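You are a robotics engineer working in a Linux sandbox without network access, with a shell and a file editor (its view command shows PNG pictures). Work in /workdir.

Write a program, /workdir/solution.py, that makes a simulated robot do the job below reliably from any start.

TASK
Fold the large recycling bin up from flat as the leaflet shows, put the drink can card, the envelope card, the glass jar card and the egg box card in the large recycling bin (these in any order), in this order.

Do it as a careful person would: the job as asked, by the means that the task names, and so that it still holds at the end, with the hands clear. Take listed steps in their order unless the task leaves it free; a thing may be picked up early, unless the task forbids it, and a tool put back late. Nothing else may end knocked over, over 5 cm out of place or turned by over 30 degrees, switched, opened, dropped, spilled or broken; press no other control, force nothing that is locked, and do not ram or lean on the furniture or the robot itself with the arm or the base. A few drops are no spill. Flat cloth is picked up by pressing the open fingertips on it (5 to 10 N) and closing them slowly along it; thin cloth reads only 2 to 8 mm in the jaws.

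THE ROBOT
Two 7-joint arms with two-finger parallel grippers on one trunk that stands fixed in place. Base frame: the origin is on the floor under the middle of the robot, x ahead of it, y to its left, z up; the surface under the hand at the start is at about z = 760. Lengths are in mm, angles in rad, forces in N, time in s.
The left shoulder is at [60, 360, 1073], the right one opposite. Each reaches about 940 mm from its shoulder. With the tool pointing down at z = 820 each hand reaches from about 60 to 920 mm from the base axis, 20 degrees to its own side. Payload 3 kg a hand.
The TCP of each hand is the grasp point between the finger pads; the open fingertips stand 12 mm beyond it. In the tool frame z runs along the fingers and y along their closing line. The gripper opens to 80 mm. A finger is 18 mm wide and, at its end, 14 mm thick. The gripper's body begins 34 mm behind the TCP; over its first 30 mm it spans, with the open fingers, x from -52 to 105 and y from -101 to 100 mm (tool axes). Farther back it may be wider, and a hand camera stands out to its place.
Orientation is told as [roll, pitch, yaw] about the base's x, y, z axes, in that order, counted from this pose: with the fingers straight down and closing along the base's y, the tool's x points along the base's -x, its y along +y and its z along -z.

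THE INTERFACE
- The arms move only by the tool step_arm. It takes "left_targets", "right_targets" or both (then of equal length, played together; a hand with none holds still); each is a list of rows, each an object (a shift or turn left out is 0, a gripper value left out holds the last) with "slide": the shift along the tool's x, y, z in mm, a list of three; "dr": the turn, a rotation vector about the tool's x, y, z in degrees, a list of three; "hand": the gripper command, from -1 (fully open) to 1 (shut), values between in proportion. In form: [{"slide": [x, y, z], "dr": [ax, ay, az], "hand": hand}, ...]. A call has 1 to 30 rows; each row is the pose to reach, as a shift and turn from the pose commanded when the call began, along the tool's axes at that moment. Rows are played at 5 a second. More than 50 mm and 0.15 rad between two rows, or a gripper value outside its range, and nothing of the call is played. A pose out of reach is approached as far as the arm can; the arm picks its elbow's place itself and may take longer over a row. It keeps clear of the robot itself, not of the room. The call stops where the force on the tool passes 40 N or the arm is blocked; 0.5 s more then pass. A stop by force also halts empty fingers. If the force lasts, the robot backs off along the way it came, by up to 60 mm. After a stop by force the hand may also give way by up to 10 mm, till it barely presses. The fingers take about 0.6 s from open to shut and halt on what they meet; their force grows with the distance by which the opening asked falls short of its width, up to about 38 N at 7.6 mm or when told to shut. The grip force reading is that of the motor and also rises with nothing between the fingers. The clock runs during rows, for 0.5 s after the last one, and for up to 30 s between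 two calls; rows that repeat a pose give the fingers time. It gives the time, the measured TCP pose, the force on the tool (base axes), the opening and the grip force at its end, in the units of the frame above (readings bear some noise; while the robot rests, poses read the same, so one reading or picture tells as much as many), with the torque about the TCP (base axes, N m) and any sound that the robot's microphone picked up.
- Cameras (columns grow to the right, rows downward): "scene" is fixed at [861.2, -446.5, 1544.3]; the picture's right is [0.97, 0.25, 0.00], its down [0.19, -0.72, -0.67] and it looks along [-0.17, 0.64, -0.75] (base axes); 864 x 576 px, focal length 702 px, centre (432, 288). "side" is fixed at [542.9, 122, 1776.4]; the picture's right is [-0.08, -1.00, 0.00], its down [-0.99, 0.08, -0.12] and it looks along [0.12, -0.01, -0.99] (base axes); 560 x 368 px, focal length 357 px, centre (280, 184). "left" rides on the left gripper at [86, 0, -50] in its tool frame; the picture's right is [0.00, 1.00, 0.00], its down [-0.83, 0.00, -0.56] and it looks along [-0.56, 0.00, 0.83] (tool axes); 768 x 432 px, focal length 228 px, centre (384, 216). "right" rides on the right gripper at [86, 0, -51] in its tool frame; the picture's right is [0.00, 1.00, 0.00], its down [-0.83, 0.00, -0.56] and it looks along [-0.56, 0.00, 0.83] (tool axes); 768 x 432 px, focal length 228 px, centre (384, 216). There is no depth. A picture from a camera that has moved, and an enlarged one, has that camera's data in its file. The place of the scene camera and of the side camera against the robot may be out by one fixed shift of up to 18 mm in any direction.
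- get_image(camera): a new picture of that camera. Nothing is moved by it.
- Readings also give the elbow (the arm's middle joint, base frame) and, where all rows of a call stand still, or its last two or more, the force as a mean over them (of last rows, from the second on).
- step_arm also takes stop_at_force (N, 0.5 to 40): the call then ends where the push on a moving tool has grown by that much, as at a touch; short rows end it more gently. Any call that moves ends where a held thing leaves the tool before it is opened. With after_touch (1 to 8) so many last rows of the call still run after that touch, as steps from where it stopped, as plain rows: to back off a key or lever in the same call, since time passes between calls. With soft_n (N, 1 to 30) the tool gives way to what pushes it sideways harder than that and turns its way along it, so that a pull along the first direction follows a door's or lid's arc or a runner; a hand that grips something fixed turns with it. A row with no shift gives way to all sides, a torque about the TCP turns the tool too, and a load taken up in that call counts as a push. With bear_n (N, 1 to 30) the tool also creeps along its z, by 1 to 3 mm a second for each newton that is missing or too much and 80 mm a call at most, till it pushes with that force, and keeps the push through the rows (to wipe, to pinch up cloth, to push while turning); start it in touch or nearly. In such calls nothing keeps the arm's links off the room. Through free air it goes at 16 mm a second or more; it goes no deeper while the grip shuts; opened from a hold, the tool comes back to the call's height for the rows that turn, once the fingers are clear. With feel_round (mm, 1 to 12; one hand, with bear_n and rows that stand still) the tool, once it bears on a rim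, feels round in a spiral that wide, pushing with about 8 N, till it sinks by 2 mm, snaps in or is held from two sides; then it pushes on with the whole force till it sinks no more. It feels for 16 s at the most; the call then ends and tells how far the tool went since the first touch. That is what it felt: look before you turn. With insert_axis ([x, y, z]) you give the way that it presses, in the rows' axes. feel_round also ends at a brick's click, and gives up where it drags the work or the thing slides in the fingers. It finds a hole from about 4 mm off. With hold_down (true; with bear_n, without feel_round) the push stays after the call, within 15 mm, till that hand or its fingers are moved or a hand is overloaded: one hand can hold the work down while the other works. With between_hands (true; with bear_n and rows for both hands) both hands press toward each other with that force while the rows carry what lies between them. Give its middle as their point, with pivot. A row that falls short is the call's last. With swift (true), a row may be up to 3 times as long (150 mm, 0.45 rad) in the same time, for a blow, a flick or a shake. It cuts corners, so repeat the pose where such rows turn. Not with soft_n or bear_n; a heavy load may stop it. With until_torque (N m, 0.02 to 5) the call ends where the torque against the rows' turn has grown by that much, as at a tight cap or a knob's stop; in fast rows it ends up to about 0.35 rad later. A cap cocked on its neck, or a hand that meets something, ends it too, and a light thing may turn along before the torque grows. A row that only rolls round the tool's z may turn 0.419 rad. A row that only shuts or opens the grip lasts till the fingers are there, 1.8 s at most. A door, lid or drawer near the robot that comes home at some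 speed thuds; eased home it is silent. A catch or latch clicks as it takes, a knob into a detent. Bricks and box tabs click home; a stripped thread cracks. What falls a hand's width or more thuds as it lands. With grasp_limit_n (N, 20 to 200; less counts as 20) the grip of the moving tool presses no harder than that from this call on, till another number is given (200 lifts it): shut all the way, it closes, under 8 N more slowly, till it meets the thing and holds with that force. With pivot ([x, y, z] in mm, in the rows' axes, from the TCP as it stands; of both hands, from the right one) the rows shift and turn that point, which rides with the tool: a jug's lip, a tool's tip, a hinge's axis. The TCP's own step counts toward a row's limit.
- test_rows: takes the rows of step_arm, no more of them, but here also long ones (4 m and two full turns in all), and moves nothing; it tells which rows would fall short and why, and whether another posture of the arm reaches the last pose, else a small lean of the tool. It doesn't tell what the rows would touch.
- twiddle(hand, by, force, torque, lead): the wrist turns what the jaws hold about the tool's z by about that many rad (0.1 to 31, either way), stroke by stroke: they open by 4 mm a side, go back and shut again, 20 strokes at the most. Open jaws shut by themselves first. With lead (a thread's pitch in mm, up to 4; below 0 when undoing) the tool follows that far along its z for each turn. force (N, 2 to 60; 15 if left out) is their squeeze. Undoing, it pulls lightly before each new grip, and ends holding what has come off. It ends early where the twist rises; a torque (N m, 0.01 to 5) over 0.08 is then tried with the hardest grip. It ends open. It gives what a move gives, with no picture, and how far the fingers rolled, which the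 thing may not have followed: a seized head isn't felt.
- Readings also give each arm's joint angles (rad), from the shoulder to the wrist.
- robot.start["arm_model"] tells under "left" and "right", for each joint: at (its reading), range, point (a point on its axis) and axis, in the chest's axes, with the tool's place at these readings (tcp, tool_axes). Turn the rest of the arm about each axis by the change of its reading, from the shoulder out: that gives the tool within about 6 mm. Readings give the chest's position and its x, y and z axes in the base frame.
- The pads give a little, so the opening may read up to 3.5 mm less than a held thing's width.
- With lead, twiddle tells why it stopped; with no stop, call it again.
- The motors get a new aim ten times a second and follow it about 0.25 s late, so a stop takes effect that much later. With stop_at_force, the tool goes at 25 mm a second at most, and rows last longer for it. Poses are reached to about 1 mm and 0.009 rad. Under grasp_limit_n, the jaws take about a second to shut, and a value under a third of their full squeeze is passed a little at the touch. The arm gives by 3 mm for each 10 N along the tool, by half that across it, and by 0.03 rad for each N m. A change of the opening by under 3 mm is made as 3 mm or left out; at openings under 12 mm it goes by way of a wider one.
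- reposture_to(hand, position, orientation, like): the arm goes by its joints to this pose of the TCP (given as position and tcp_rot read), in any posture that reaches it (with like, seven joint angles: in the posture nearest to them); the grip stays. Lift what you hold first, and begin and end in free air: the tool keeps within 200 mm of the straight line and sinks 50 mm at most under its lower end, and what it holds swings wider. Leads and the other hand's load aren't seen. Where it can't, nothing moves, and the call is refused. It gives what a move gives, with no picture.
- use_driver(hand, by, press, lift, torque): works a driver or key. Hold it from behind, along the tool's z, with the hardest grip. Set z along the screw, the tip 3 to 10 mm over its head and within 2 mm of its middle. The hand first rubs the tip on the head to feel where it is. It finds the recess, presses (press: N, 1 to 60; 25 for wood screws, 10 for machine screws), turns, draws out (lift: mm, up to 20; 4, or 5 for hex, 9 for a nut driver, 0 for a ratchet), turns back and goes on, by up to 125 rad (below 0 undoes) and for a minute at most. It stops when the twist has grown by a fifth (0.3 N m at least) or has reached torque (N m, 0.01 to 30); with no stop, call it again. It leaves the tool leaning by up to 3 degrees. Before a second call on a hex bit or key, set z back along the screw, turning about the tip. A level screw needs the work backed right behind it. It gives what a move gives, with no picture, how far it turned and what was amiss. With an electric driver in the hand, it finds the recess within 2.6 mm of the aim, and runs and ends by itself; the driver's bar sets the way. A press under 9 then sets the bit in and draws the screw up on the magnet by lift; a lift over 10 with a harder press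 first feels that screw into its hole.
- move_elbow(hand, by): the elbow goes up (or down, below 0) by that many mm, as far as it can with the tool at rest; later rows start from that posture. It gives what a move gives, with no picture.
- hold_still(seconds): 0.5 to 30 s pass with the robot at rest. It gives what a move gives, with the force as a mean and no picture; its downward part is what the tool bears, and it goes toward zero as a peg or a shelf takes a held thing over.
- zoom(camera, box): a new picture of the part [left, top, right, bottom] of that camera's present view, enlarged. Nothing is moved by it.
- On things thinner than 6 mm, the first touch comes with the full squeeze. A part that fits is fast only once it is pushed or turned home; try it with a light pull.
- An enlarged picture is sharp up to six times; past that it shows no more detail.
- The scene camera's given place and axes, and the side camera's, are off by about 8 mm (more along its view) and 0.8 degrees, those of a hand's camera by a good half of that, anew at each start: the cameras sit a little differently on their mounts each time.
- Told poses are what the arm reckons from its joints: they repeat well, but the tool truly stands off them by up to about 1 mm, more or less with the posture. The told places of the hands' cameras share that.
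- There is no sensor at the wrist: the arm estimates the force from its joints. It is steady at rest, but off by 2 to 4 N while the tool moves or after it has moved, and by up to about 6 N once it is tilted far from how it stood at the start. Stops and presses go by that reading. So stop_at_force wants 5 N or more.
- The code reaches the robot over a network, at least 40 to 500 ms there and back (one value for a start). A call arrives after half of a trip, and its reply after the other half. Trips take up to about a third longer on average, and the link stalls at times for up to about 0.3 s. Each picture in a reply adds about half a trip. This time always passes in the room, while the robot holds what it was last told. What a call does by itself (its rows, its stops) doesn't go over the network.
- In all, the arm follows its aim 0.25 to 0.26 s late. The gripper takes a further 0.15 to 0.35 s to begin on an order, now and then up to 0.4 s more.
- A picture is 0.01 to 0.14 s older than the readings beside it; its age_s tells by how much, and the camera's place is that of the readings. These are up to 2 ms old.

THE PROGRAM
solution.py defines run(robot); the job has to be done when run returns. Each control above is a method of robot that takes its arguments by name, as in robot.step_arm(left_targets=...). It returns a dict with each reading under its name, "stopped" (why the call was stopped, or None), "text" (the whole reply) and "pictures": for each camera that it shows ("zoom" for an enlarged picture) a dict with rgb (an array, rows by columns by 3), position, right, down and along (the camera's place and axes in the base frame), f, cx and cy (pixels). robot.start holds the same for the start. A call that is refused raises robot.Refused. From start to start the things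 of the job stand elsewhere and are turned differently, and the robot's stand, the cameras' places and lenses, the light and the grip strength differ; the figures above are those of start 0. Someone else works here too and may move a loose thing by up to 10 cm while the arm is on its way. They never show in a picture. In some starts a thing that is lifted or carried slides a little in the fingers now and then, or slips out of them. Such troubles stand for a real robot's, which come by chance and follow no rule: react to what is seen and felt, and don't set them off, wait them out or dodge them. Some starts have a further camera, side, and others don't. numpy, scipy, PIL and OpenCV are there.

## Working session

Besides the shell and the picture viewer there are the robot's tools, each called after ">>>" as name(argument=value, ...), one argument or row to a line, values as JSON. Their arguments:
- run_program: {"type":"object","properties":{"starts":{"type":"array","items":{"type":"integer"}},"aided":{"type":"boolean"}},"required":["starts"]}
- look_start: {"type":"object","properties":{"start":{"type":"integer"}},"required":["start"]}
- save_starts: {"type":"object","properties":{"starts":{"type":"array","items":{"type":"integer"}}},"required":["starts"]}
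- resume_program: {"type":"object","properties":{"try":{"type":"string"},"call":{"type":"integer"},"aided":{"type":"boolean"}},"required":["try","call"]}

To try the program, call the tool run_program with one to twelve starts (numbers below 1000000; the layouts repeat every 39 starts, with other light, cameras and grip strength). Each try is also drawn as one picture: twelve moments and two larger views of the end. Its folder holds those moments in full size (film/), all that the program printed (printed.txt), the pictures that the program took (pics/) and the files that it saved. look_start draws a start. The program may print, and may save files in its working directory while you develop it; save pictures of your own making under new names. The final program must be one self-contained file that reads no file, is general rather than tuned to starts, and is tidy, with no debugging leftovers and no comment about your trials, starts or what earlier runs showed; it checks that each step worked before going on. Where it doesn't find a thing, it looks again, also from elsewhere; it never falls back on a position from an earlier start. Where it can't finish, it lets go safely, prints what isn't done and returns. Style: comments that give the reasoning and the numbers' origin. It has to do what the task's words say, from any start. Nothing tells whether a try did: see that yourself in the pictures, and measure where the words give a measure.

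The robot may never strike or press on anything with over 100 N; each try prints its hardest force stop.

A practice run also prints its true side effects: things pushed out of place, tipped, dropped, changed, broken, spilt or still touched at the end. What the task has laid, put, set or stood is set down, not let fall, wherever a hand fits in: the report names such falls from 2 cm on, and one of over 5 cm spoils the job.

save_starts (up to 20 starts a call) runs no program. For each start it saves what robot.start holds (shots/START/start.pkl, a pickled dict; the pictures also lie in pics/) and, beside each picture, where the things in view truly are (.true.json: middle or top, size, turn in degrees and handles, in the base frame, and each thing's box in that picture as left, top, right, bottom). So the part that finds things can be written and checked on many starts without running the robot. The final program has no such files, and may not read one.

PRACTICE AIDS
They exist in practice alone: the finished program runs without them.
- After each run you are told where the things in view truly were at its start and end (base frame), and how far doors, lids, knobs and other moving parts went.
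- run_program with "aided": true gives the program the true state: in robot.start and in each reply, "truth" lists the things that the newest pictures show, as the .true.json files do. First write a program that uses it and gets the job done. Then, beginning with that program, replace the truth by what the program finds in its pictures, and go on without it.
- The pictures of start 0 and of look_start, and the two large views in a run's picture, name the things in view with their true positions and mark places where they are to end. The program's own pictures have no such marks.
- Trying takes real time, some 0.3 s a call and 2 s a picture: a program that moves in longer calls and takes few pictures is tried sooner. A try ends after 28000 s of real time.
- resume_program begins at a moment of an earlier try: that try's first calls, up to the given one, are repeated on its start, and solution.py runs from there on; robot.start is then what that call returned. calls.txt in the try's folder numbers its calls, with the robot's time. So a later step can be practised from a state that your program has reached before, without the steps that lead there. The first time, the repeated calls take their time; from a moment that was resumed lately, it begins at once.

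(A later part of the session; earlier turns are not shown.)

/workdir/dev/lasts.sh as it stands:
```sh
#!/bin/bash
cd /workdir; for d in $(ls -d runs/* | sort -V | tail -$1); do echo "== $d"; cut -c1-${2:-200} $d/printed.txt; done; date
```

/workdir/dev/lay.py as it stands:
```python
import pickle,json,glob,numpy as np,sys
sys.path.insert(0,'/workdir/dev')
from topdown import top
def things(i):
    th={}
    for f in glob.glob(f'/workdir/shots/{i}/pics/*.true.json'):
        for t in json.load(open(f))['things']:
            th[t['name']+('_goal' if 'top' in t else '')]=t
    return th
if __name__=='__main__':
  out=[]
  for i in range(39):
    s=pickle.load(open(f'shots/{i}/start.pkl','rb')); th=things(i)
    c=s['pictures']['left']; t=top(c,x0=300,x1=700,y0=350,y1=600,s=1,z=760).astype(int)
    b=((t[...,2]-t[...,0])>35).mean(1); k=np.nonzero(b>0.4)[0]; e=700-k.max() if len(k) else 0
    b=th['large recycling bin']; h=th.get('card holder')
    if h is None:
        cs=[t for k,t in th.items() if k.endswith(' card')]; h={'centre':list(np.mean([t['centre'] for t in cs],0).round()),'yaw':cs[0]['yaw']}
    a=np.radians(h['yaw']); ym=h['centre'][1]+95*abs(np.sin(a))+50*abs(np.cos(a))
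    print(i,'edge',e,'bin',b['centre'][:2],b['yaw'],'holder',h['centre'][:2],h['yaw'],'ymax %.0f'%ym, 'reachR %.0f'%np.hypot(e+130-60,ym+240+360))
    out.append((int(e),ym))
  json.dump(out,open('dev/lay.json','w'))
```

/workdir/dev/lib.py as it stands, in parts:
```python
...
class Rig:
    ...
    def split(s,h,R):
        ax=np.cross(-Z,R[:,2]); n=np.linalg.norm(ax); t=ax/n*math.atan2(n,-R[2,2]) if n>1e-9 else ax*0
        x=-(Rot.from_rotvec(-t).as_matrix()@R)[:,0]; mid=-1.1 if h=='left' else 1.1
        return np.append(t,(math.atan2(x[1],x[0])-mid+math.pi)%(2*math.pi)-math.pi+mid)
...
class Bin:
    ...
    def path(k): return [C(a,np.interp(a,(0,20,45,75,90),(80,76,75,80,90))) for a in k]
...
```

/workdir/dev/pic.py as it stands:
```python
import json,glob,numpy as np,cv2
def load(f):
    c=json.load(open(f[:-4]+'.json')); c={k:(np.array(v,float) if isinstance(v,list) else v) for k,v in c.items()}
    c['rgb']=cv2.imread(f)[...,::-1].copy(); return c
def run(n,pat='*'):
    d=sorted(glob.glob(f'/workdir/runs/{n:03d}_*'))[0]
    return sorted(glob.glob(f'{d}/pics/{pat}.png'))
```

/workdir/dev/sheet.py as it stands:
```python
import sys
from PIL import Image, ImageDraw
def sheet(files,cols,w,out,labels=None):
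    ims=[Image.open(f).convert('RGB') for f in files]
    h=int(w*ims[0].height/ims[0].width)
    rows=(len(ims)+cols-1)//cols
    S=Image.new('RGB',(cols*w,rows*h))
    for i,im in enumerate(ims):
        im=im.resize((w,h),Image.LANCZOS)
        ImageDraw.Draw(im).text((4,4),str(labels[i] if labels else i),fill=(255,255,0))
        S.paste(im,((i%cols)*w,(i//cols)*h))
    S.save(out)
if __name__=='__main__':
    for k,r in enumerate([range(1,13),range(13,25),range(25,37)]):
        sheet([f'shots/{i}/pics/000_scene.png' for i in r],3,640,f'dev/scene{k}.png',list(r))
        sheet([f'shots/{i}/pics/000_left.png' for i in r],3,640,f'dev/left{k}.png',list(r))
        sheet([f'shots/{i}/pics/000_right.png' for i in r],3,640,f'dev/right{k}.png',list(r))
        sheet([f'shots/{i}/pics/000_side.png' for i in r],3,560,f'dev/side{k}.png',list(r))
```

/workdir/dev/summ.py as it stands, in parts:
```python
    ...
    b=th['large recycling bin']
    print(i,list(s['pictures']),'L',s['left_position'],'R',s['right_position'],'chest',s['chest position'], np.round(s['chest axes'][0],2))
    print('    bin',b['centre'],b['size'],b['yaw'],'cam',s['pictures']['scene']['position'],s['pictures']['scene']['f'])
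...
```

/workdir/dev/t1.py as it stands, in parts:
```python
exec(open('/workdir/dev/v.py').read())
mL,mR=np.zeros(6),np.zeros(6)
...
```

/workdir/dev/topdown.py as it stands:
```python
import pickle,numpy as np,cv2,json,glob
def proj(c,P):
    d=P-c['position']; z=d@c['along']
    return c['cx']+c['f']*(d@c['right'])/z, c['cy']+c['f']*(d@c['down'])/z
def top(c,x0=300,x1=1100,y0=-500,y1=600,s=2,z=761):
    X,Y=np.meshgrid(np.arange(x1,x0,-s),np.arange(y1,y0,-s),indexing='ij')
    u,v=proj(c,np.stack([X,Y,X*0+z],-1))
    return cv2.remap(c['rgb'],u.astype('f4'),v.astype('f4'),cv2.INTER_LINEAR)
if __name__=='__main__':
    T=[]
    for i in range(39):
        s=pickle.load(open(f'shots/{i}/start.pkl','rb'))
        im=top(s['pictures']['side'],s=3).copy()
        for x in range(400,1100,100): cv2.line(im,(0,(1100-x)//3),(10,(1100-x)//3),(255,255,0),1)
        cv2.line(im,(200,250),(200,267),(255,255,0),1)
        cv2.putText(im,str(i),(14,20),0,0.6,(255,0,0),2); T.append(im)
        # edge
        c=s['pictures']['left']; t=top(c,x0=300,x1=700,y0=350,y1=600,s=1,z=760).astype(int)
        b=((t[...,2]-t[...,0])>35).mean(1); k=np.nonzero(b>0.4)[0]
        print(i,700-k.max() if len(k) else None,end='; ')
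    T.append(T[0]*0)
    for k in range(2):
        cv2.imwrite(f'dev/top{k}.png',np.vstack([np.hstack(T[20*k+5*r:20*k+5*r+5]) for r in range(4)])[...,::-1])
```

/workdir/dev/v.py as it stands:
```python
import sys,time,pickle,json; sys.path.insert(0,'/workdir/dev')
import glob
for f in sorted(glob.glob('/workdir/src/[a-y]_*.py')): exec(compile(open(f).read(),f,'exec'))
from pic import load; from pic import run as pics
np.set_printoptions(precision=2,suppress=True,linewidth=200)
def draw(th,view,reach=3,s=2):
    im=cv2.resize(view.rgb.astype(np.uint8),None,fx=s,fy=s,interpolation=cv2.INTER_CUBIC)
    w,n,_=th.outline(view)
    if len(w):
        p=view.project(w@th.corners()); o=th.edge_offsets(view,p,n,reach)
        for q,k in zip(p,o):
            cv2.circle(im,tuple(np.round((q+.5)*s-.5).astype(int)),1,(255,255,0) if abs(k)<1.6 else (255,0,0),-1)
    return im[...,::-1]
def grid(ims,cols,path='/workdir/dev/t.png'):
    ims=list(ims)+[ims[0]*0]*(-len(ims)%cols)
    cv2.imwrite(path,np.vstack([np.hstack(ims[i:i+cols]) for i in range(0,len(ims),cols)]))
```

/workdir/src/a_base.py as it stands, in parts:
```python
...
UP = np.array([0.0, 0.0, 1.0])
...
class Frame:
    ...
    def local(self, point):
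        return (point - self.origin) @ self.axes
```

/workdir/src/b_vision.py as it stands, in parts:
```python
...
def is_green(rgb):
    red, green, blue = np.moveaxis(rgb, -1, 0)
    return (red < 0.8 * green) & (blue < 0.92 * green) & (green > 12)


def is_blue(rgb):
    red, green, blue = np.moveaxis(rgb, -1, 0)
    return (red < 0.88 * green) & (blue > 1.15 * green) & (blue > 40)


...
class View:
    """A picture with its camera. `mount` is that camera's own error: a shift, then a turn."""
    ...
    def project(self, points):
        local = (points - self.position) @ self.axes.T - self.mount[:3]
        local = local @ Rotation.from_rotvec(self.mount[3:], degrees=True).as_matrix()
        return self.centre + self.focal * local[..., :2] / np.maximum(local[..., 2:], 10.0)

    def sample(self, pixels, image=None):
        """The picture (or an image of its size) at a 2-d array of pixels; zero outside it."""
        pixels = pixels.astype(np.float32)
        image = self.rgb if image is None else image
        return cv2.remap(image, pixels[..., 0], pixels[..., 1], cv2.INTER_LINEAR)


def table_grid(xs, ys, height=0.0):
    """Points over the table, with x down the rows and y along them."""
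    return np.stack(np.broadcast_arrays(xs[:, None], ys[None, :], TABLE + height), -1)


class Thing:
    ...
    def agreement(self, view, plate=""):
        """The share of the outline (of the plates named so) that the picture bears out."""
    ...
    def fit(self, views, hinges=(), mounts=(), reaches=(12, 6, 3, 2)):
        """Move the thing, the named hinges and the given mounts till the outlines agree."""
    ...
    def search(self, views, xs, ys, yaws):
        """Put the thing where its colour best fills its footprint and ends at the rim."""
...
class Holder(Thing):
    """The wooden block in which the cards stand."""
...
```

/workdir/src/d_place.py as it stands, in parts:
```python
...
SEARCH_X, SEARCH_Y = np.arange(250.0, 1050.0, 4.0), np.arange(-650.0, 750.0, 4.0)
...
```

```bash
cd /workdir; dev/lasts.sh 3
```

```text
== runs/043_start7
holder x=542.0 y=-225.8 yaw=46.9 {'name': 'card holder', 'centre': [536.0, -226.0, 769.0], 'size': [190.0, 100.0, 18.0], 'yaw': 47.0, 'tilt': 0, 'foot_top_z': [760.0, 778.0]}
found x=639.0 y=72.0 yaw=36.0 true [633.0, 70.0, 762.0] -144.0 1 
cal x=634.5 y=69.9 yaw=36.3 [ 2.6 -2.1 -5.7 -0.  -0.1 -0. ] true [633.0, 70.0, 762.0] -144.0 1 
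edge 433.0
t=17 x=634.5 y=69.9 yaw=36.3 true [633.0, 70.0, 762.0] -144.0 1  -> drag [-51.5   0.    0. ]
t=29 x=559.4 y=68.7 yaw=38.7 true [559.0, 70.0, 761.0] -142.0 0  -> drag [ 23.6 102.1   0. ]
  [STOP t=39 stopped in row 20 (left hand): the force on the tool passed its limit at 40 N (t]
t=42 x=588.8 y=182.7 yaw=34.1 true [588.0, 183.0, 761.0] -146.0 0  -> swing 50.0
t=58 x=505.4 y=238.3 yaw=70.8 true [504.0, 239.0, 761.0] -109.0 0  -> drag [ 77.6 -42.7   0. ]
  [STOP t=65 stopped in row 6 (left hand): the force on the tool passed its limit at 40 N (th]
t=67 x=523.8 y=225.5 yaw=76.3 true [523.0, 226.0, 763.0] -104.0 1 lbe=6 -> drag [ 59.2 -27.8   0. ]
t=78 x=544.8 y=210.9 yaw=84.4 true [544.0, 211.0, 763.0] -96.0 1 lbe=3 -> swing 5.570517324189538
t=89 x=520.3 y=214.9 yaw=84.9 true [519.0, 216.0, 763.0] -96.0 1 lbe=2 -> drag [ 51.6 -15.2   0. ]
  [STOP t=96 stopped in row 4 (left hand): the force on the tool passed its limit at 40 N (th]
t=98 x=523.1 y=217.3 yaw=82.4 true [522.0, 217.0, 762.0] -98.0 1  -> drag [ 52.2 -18.    0. ]
t=109 x=556.3 y=211.5 yaw=81.5 true [555.0, 212.0, 761.0] -99.0 0  -> swing 8.536487023601197
t=120 x=522.4 y=217.9 yaw=83.5 true [521.0, 219.0, 762.0] -97.0 1 low=-2 lwt=2 -> drag [ 51.4 -18.4   0. ]
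  [STOP t=126 stopped in row 3 (left hand): the force on the tool passed its limit at 40 N (th]
t=130 x=527.2 y=214.7 yaw=83.1 true [527.0, 216.0, 761.0] -97.0 0  -> drag [ 47.2 -15.3   0. ]
t=140 x=539.9 y=217.7 yaw=79.1 true [539.0, 218.0, 762.0] -101.0 0  -> swing 10.86274767023177
t=151 x=496.2 y=232.2 yaw=79.3 true [495.0, 233.0, 762.0] -101.0 1 lbe=4 lwt=2 -> drag [ 83.2 -33.5   0. ]
  [STOP t=157 stopped in row 3 (left hand): the force on the tool passed its limit at 40 N (th]
t=160 x=502.4 y=229.6 yaw=79.8 true [502.0, 231.0, 762.0] -101.0 0  -> drag [ 76.4 -30.9   0. ]
Traceback (most recent call last):
  File "solution.py", line 622, in run
    lay_out(L,b,h,edge); print('t=%.0f laid'%rd['clock'],seen(b),true_bin())
    ~~~~~~~^^^^^^^^^^^^
  File "solution.py", line 579, in lay_out
    raise Trouble("the blank won't go where I can fold it")
<run_path>.Trouble: the blank won't go where I can fold it
== runs/043_start11
holder x=591.3 y=17.8 yaw=88.2 None
found x=518.4 y=252.3 yaw=78.3 true [520.0, 258.0, 761.0] 78.0 0 
cal x=519.7 y=258.9 yaw=78.3 [ 0.1 -1.4  5.  -0.2  0.5  0.1] true [520.0, 258.0, 761.0] 78.0 0 
edge 379.0
t=16 x=519.7 y=258.9 yaw=78.3 true [520.0, 258.0, 761.0] 78.0 0  -> drag [ 7.1 98.8  0. ]
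t=29 x=532.5 y=393.8 yaw=74.8 true [534.0, 393.0, 761.0] 75.0 0  -> swing 15.208912647532458
t=40 x=511.8 y=391.4 yaw=89.7 true [512.0, 391.0, 761.0] 89.0 0  -> drag [ -0.8 -32.1   0. ]
t=50 laid x=514.4 y=363.5 yaw=89.9 true [515.0, 363.0, 761.0] 90.0 0 
cal x=514.4 y=363.6 yaw=89.9 [ 0.3 -1.4  5.3 -0.2  0.5  0. ] true [515.0, 363.0, 761.0] 90.0 0 
== runs/043_start16
holder x=687.9 y=-50.2 yaw=79.9 None
found x=714.1 y=256.5 yaw=150.7 true [722.0, 261.0, 761.0] -29.0 0 
cal x=721.8 y=261.4 yaw=150.2 [ 4.6  5.6  0.7 -0.1 -0.1  0.3] true [722.0, 261.0, 761.0] -29.0 0 
edge 580.0
t=15 x=721.8 y=261.4 yaw=150.2 true [722.0, 261.0, 761.0] -29.0 0  -> drag [ 8.2 74.9  0. ]
t=27 x=737.7 y=340.4 yaw=141.2 true [738.0, 340.0, 761.0] -38.0 0  -> swing -50.0
  [t=31 left hand out of reach, approached as far as the arm can: row 3 (row 3: the arm is stretched; short by 4.0 mm and 0.0 rad)]
  [t=33 left hand out of reach, approached as far as the arm can: row 6 (row 6: joint 2, 4 at its end (1 is at the shoulder); short by 6.0 mm and 0.0 rad)]
  [t=34 left hand out of reach, approached as far as the arm can: row 1 (row 1: joint 2, 4 at its end (1 is at the shoulder); short by 30.0 mm and 0.0 rad)]
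  [t=34 left hand out of reach, approached as far as the arm can: row 1 (row 1: joint 4 at its end (1 is at the shoulder); short by 32.0 mm and 0.035 rad)]
  [t=35 left hand out of reach, approached as far as the arm can: row 1 (row 1: joint 4 at its end (1 is at the shoulder); short by 39.0 mm and 0.122 rad)]
  [t=36 left hand out of reach, approached as far as the arm can: row 1 (row 1: joint 4 at its end (1 is at the shoulder); short by 39.0 mm and 0.122 rad)]
  [t=37 left hand out of reach, approached as far as the arm can: row 1 (row 1: joint 4 at its end (1 is at the shoulder); short by 29.0 mm and 0.105 rad)]
  [t=38 left hand out of reach, approached as far as the arm can: row 1 (row 1: joint 4 at its end (1 is at the shoulder); short by 29.0 mm and 0.105 rad)]
  [t=39 left hand out of reach, approached as far as the arm can: row 1 (row 1: joint 4 at its end (1 is at the shoulder); short by 39.0 mm and 0.105 rad)]
Traceback (most recent call last):
  File "solution.py", line 622, in run
    lay_out(L,b,h,edge); print('t=%.0f laid'%rd['clock'],seen(b),true_bin())
    ~~~~~~~^^^^^^^^^^^^
  File "solution.py", line 578, in lay_out
    find(blank, hand)
    ~~~~^^^^^^^^^^^^^
  File "solution.py", line 440, in find
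    raise Trouble(f"I can't see the {type(thing).__name__.lower()}")
<run_path>.Trouble: I can't see the bin
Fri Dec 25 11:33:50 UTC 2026
```

View /workdir/runs/043_start7/film.png

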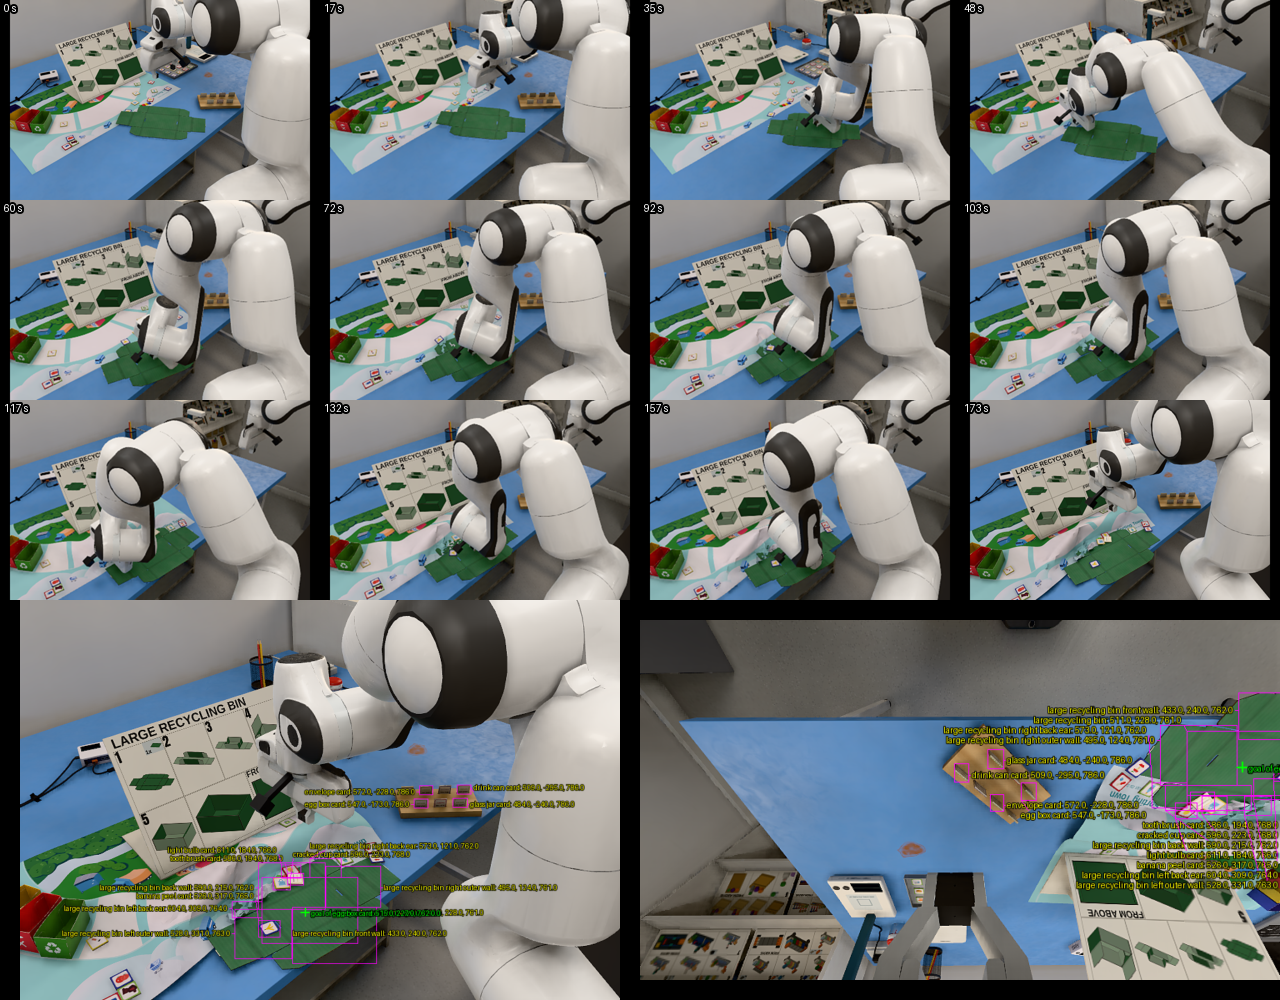

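```bash
cd /workdir; ls -la --time-style=full-iso runs/043_start*/printed.txt runs/043_start*/film.png; python - <<'E'
import sys,glob; sys.path.insert(0,'dev')
from sheet import sheet
fs=sorted(glob.glob('runs/043_start7/pics/*_left.png'))[2:11]
sheet(fs,3,600,'dev/t.png',[f.split('/')[-1][:3] for f in fs])
E
```

```text
-rw-r--r-- 1 agent agent 1433875 1970-01-01 00:00:00.000000000 +0000 runs/043_start11/film.png
-rw-r--r-- 1 agent agent     651 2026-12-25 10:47:07.814394413 +0000 runs/043_start11/printed.txt
-rw-r--r-- 1 agent agent 1308708 1970-01-01 00:00:00.000000000 +0000 runs/043_start16/film.png
-rw-r--r-- 1 agent agent    2397 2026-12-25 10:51:11.178404678 +0000 runs/043_start16/printed.txt
-rw-r--r-- 1 agent agent 1655351 1970-01-01 00:00:00.000000000 +0000 runs/043_start7/film.png
-rw-r--r-- 1 agent agent    2726 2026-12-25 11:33:10.694510947 +0000 runs/043_start7/printed.txt
```

View /workdir/dev/t.png

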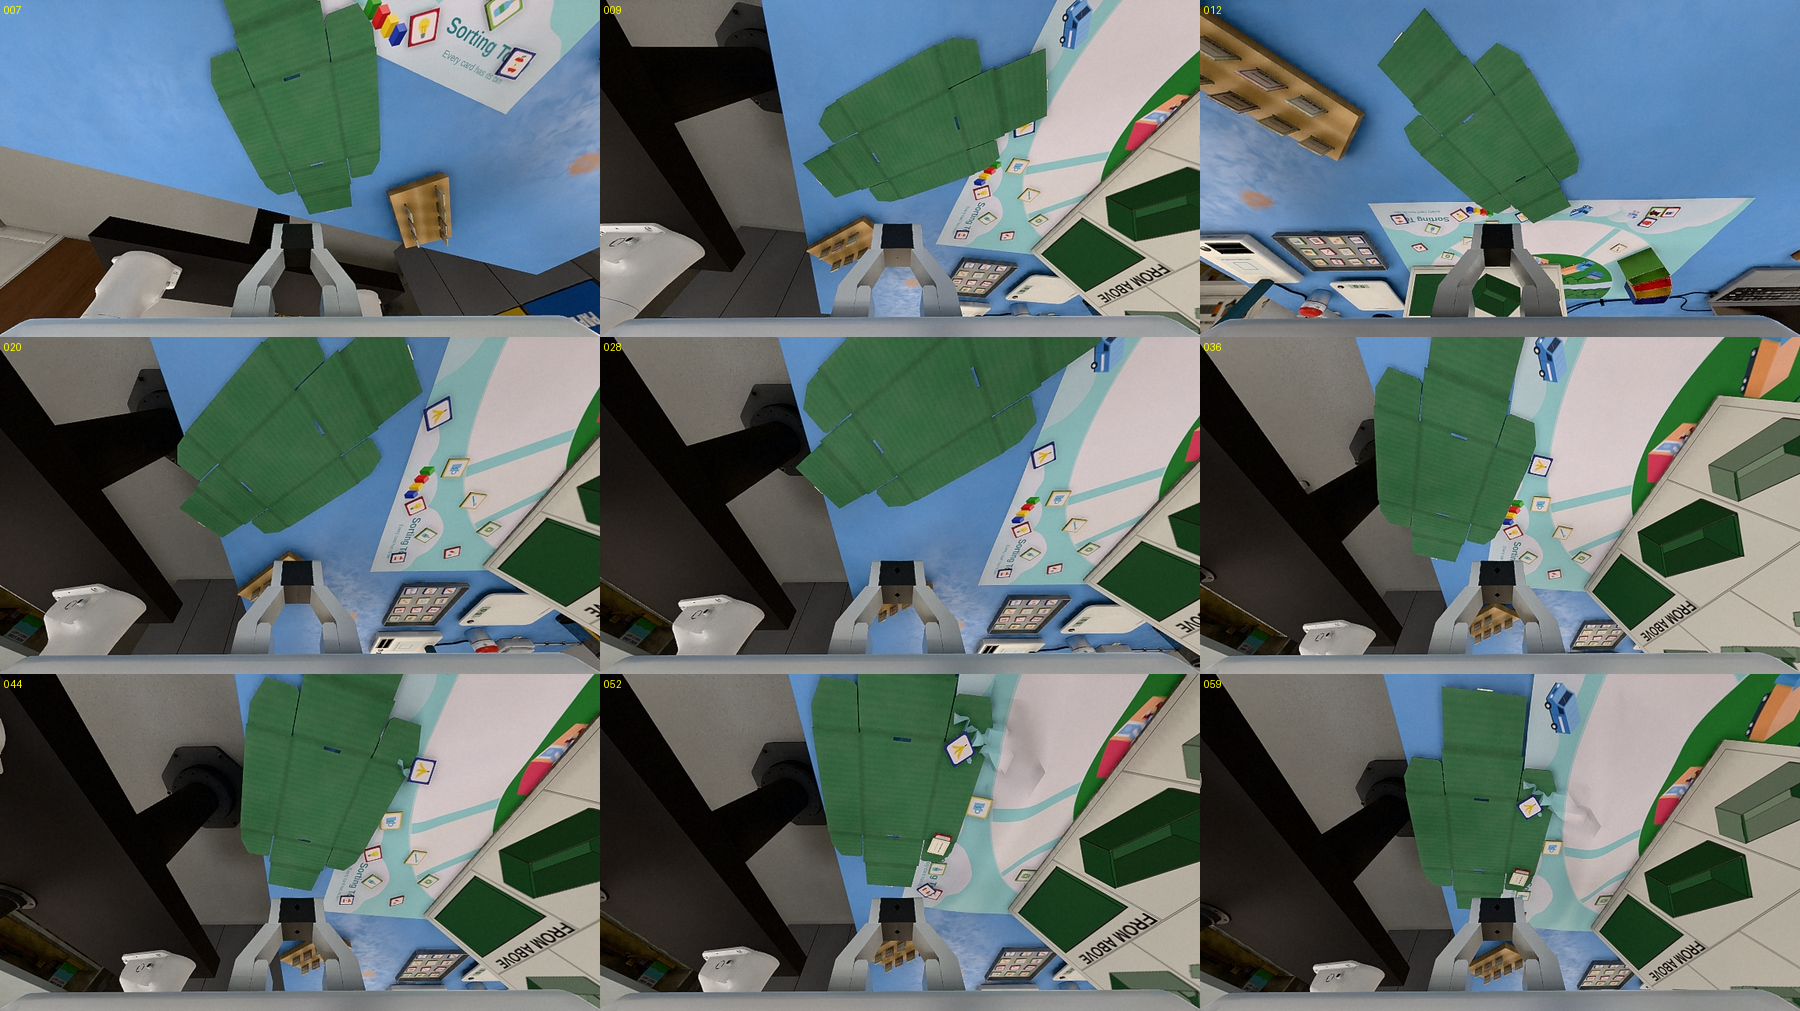

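```bash
cd /workdir; python - <<'E'
exec(open('/workdir/dev/v.py').read())
from lay import things
s=pickle.load(open('shots/0/start.pkl','rb')); m=s['arm_model']['left']
print(m.keys() if isinstance(m,dict) else type(m))
J=m['joints'] if 'joints' in m else m
for j in J: print(j)
print(m.get('tcp'),m.get('tool_axes'))
# mat position through run 43
for st,mount in ((7,[2.6,-2.1,-5.7,0,-.1,0]),(11,[0.3,-1.4,5.3,-0.2,0.5,0]),(16,[4.6,5.6,0.7,-0.1,-0.1,0.3])):
    ims=[]
    for f in sorted(glob.glob(f'runs/043_start{st}/pics/*_left.png'))[3:8]:
        v=View(load(f),np.array(mount,float)); xs=np.arange(300,1000.); ys=np.arange(-50,450,4.)
        rgb=v.sample(v.project(table_grid(xs,ys))); bl=is_blue(rgb).sum(1)/np.maximum(1,((~is_green(rgb))&(rgb.sum(-1)>0)).sum(1))
        k=np.correlate(bl,np.repeat([-1.,1],12),'valid')/12
        print(st,f[-12:],xs[k.argmax()+12],'%.2f'%k.max(),xs[k.argmin()+12],'%.2f'%k.min())
E
```

```text
dict_keys(['at', 'range', 'point', 'axis', 'slides', 'tcp', 'tool_axes'])
at
range
point
axis
slides
tcp
tool_axes
[556.2, 295.6, -79.6] [[-1.0, -0.0009, 0.0009], [-0.0009, 1.0, -0.0001], [-0.0009, -0.0001, -1.0]]
7 009_left.png 432.0 0.96 751.0 -0.93
7 012_left.png 446.0 0.98 749.0 -0.92
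7 020_left.png 432.0 0.94 751.0 -0.94
7 028_left.png 432.0 0.95 750.0 -0.94
7 036_left.png 433.0 0.97 513.0 -0.36
11 009_left.png 379.0 0.96 702.0 -0.81
11 012_left.png 380.0 0.97 703.0 -0.80
11 020_left.png 379.0 0.95 701.0 -0.82
11 028_left.png 379.0 0.84 703.0 -0.84
11 035_left.png 379.0 0.93 702.0 -0.83
16 009_left.png 579.0 0.89 900.0 -0.76
16 012_left.png 580.0 0.91 899.0 -0.58
16 020_left.png 580.0 0.85 899.0 -0.78
16 027_left.png 781.0 0.24 901.0 -0.26
16 029_left.png 780.0 0.24 901.0 -0.26
```

```bash
cd /workdir; python - <<'E'
import pickle,numpy as np
np.set_printoptions(precision=2,suppress=True)
s=pickle.load(open('shots/0/start.pkl','rb')); m=s['arm_model']['left']
for k in('at','range','point','axis'): print(k,np.array(m[k]))
P=np.array(m['point']); A=np.array(m['axis']); t=np.array(m['tcp'])
W=P[5]; print('wrist',W,'tcp-w',t-W,'elbow-sh',np.linalg.norm(P[3]-P[1]),'wr-el',np.linalg.norm(W-P[3]))
from scipy.spatial.transform import Rotation as R
for q in m['range'][3]:
    print(q,np.linalg.norm(P[3]+R.from_rotvec(A[3]*(q-m['at'][3])).apply(W-P[3])-P[1]))
E
```

```text
at [ 0.09 -0.04  0.04  2.33  0.    0.85  0.13]
range [[-2.86  2.86]
 [-1.73  1.73]
 [-2.86  2.86]
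 [ 0.1   3.04]
 [-2.86  2.86]
 [-0.58  3.12]
 [-3.65  2.08]]
point [[ 60.  360.    0. ]
 [ 60.  360.    0. ]
 [ 47.3 361.1 315.7]
 [129.1 350.5 319.1]
 [469.1 306.8 127.5]
 [469.1 306.8 127.5]
 [556.3 295.7  20.4]]
axis [[ 0.    0.   -1.  ]
 [ 0.09  1.    0.  ]
 [ 0.04 -0.   -1.  ]
 [ 0.13  0.99  0.  ]
 [-0.74  0.1   0.66]
 [ 0.13  0.99 -0.  ]
 [ 0.    0.    1.  ]]
wrist [469.1 306.8 127.5] tcp-w [  87.1  -11.2 -207.1] elbow-sh 326.6341531438499 wr-el 392.7088616265235
0.10472 707.6768951899121
3.03687 212.5232773882152
```

```bash
cd /workdir; python - <<'E'
exec(open('/workdir/dev/v.py').read())
print({(tuple(np.round(pickle.load(open(f'shots/{i}/start.pkl','rb'))['chest position']))) for i in range(39)})
m=np.zeros(6)
V=[View(load(f),m) for f in pics(40,'030_right')+pics(40,'041_right')+pics(40,'045_right')+pics(40,'033_right')+pics(40,'037_right')]
h=Holder(); print(h.search(V[:1],SEARCH_X,SEARCH_Y,range(0,180,4)),h.state)
h.fit(V[:1]); print(h.fit(V,mounts=[m],reaches=(16,8,4,2)),h.state,m,[h.agreement(v) for v in V])
F=h.frame
for nm,p in (('can',(639,-148)),('env',(603,-233)),('jar',(681,-191)),('egg',(645,-276))): print(nm,F.local(np.array([*p,786.])))
ims=[]
for v in V[1:4]+[View(load(pics(40,'042_zoom')[0]),m)]:
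  for row in (-28,28):
    s=np.arange(-100,100,.25); z=np.arange(46,12,-.25)
    side=np.sign(F.local(v.position)[1]-row)
    P=F.origin+s[None,:,None]*F.u+z[:,None,None]*UP+(row+1.5*side)*F.v
    rgb=v.sample(v.project(P)); ims.append(rgb.astype(np.uint8)[...,::-1]); ims.append(np.repeat(is_green(rgb)[...,None],3,2).astype(np.uint8)*255)
grid(ims,2)
E
```

```text
{(np.float64(0.0), np.float64(0.0), np.float64(1073.0))}
0.8863961100578308 {'x': 634.0, 'y': -222.0, 'yaw': 68.0}
0.6527777777777778 {'x': 636.6899244603339, 'y': -222.58476936789825, 'yaw': 66.615251201973} [-2.15 -3.49  0.88 -0.55  0.04  0.05] [0.9893617021276596, 0.75, 0.7287234042553191, 0.6527777777777778, 0.6783216783216783]
can [69.38 27.48 26.  ]
env [-22.93  26.79  26.  ]
jar [ 46.58 -28.13  26.  ]
egg [-45.73 -28.83  26.  ]
```

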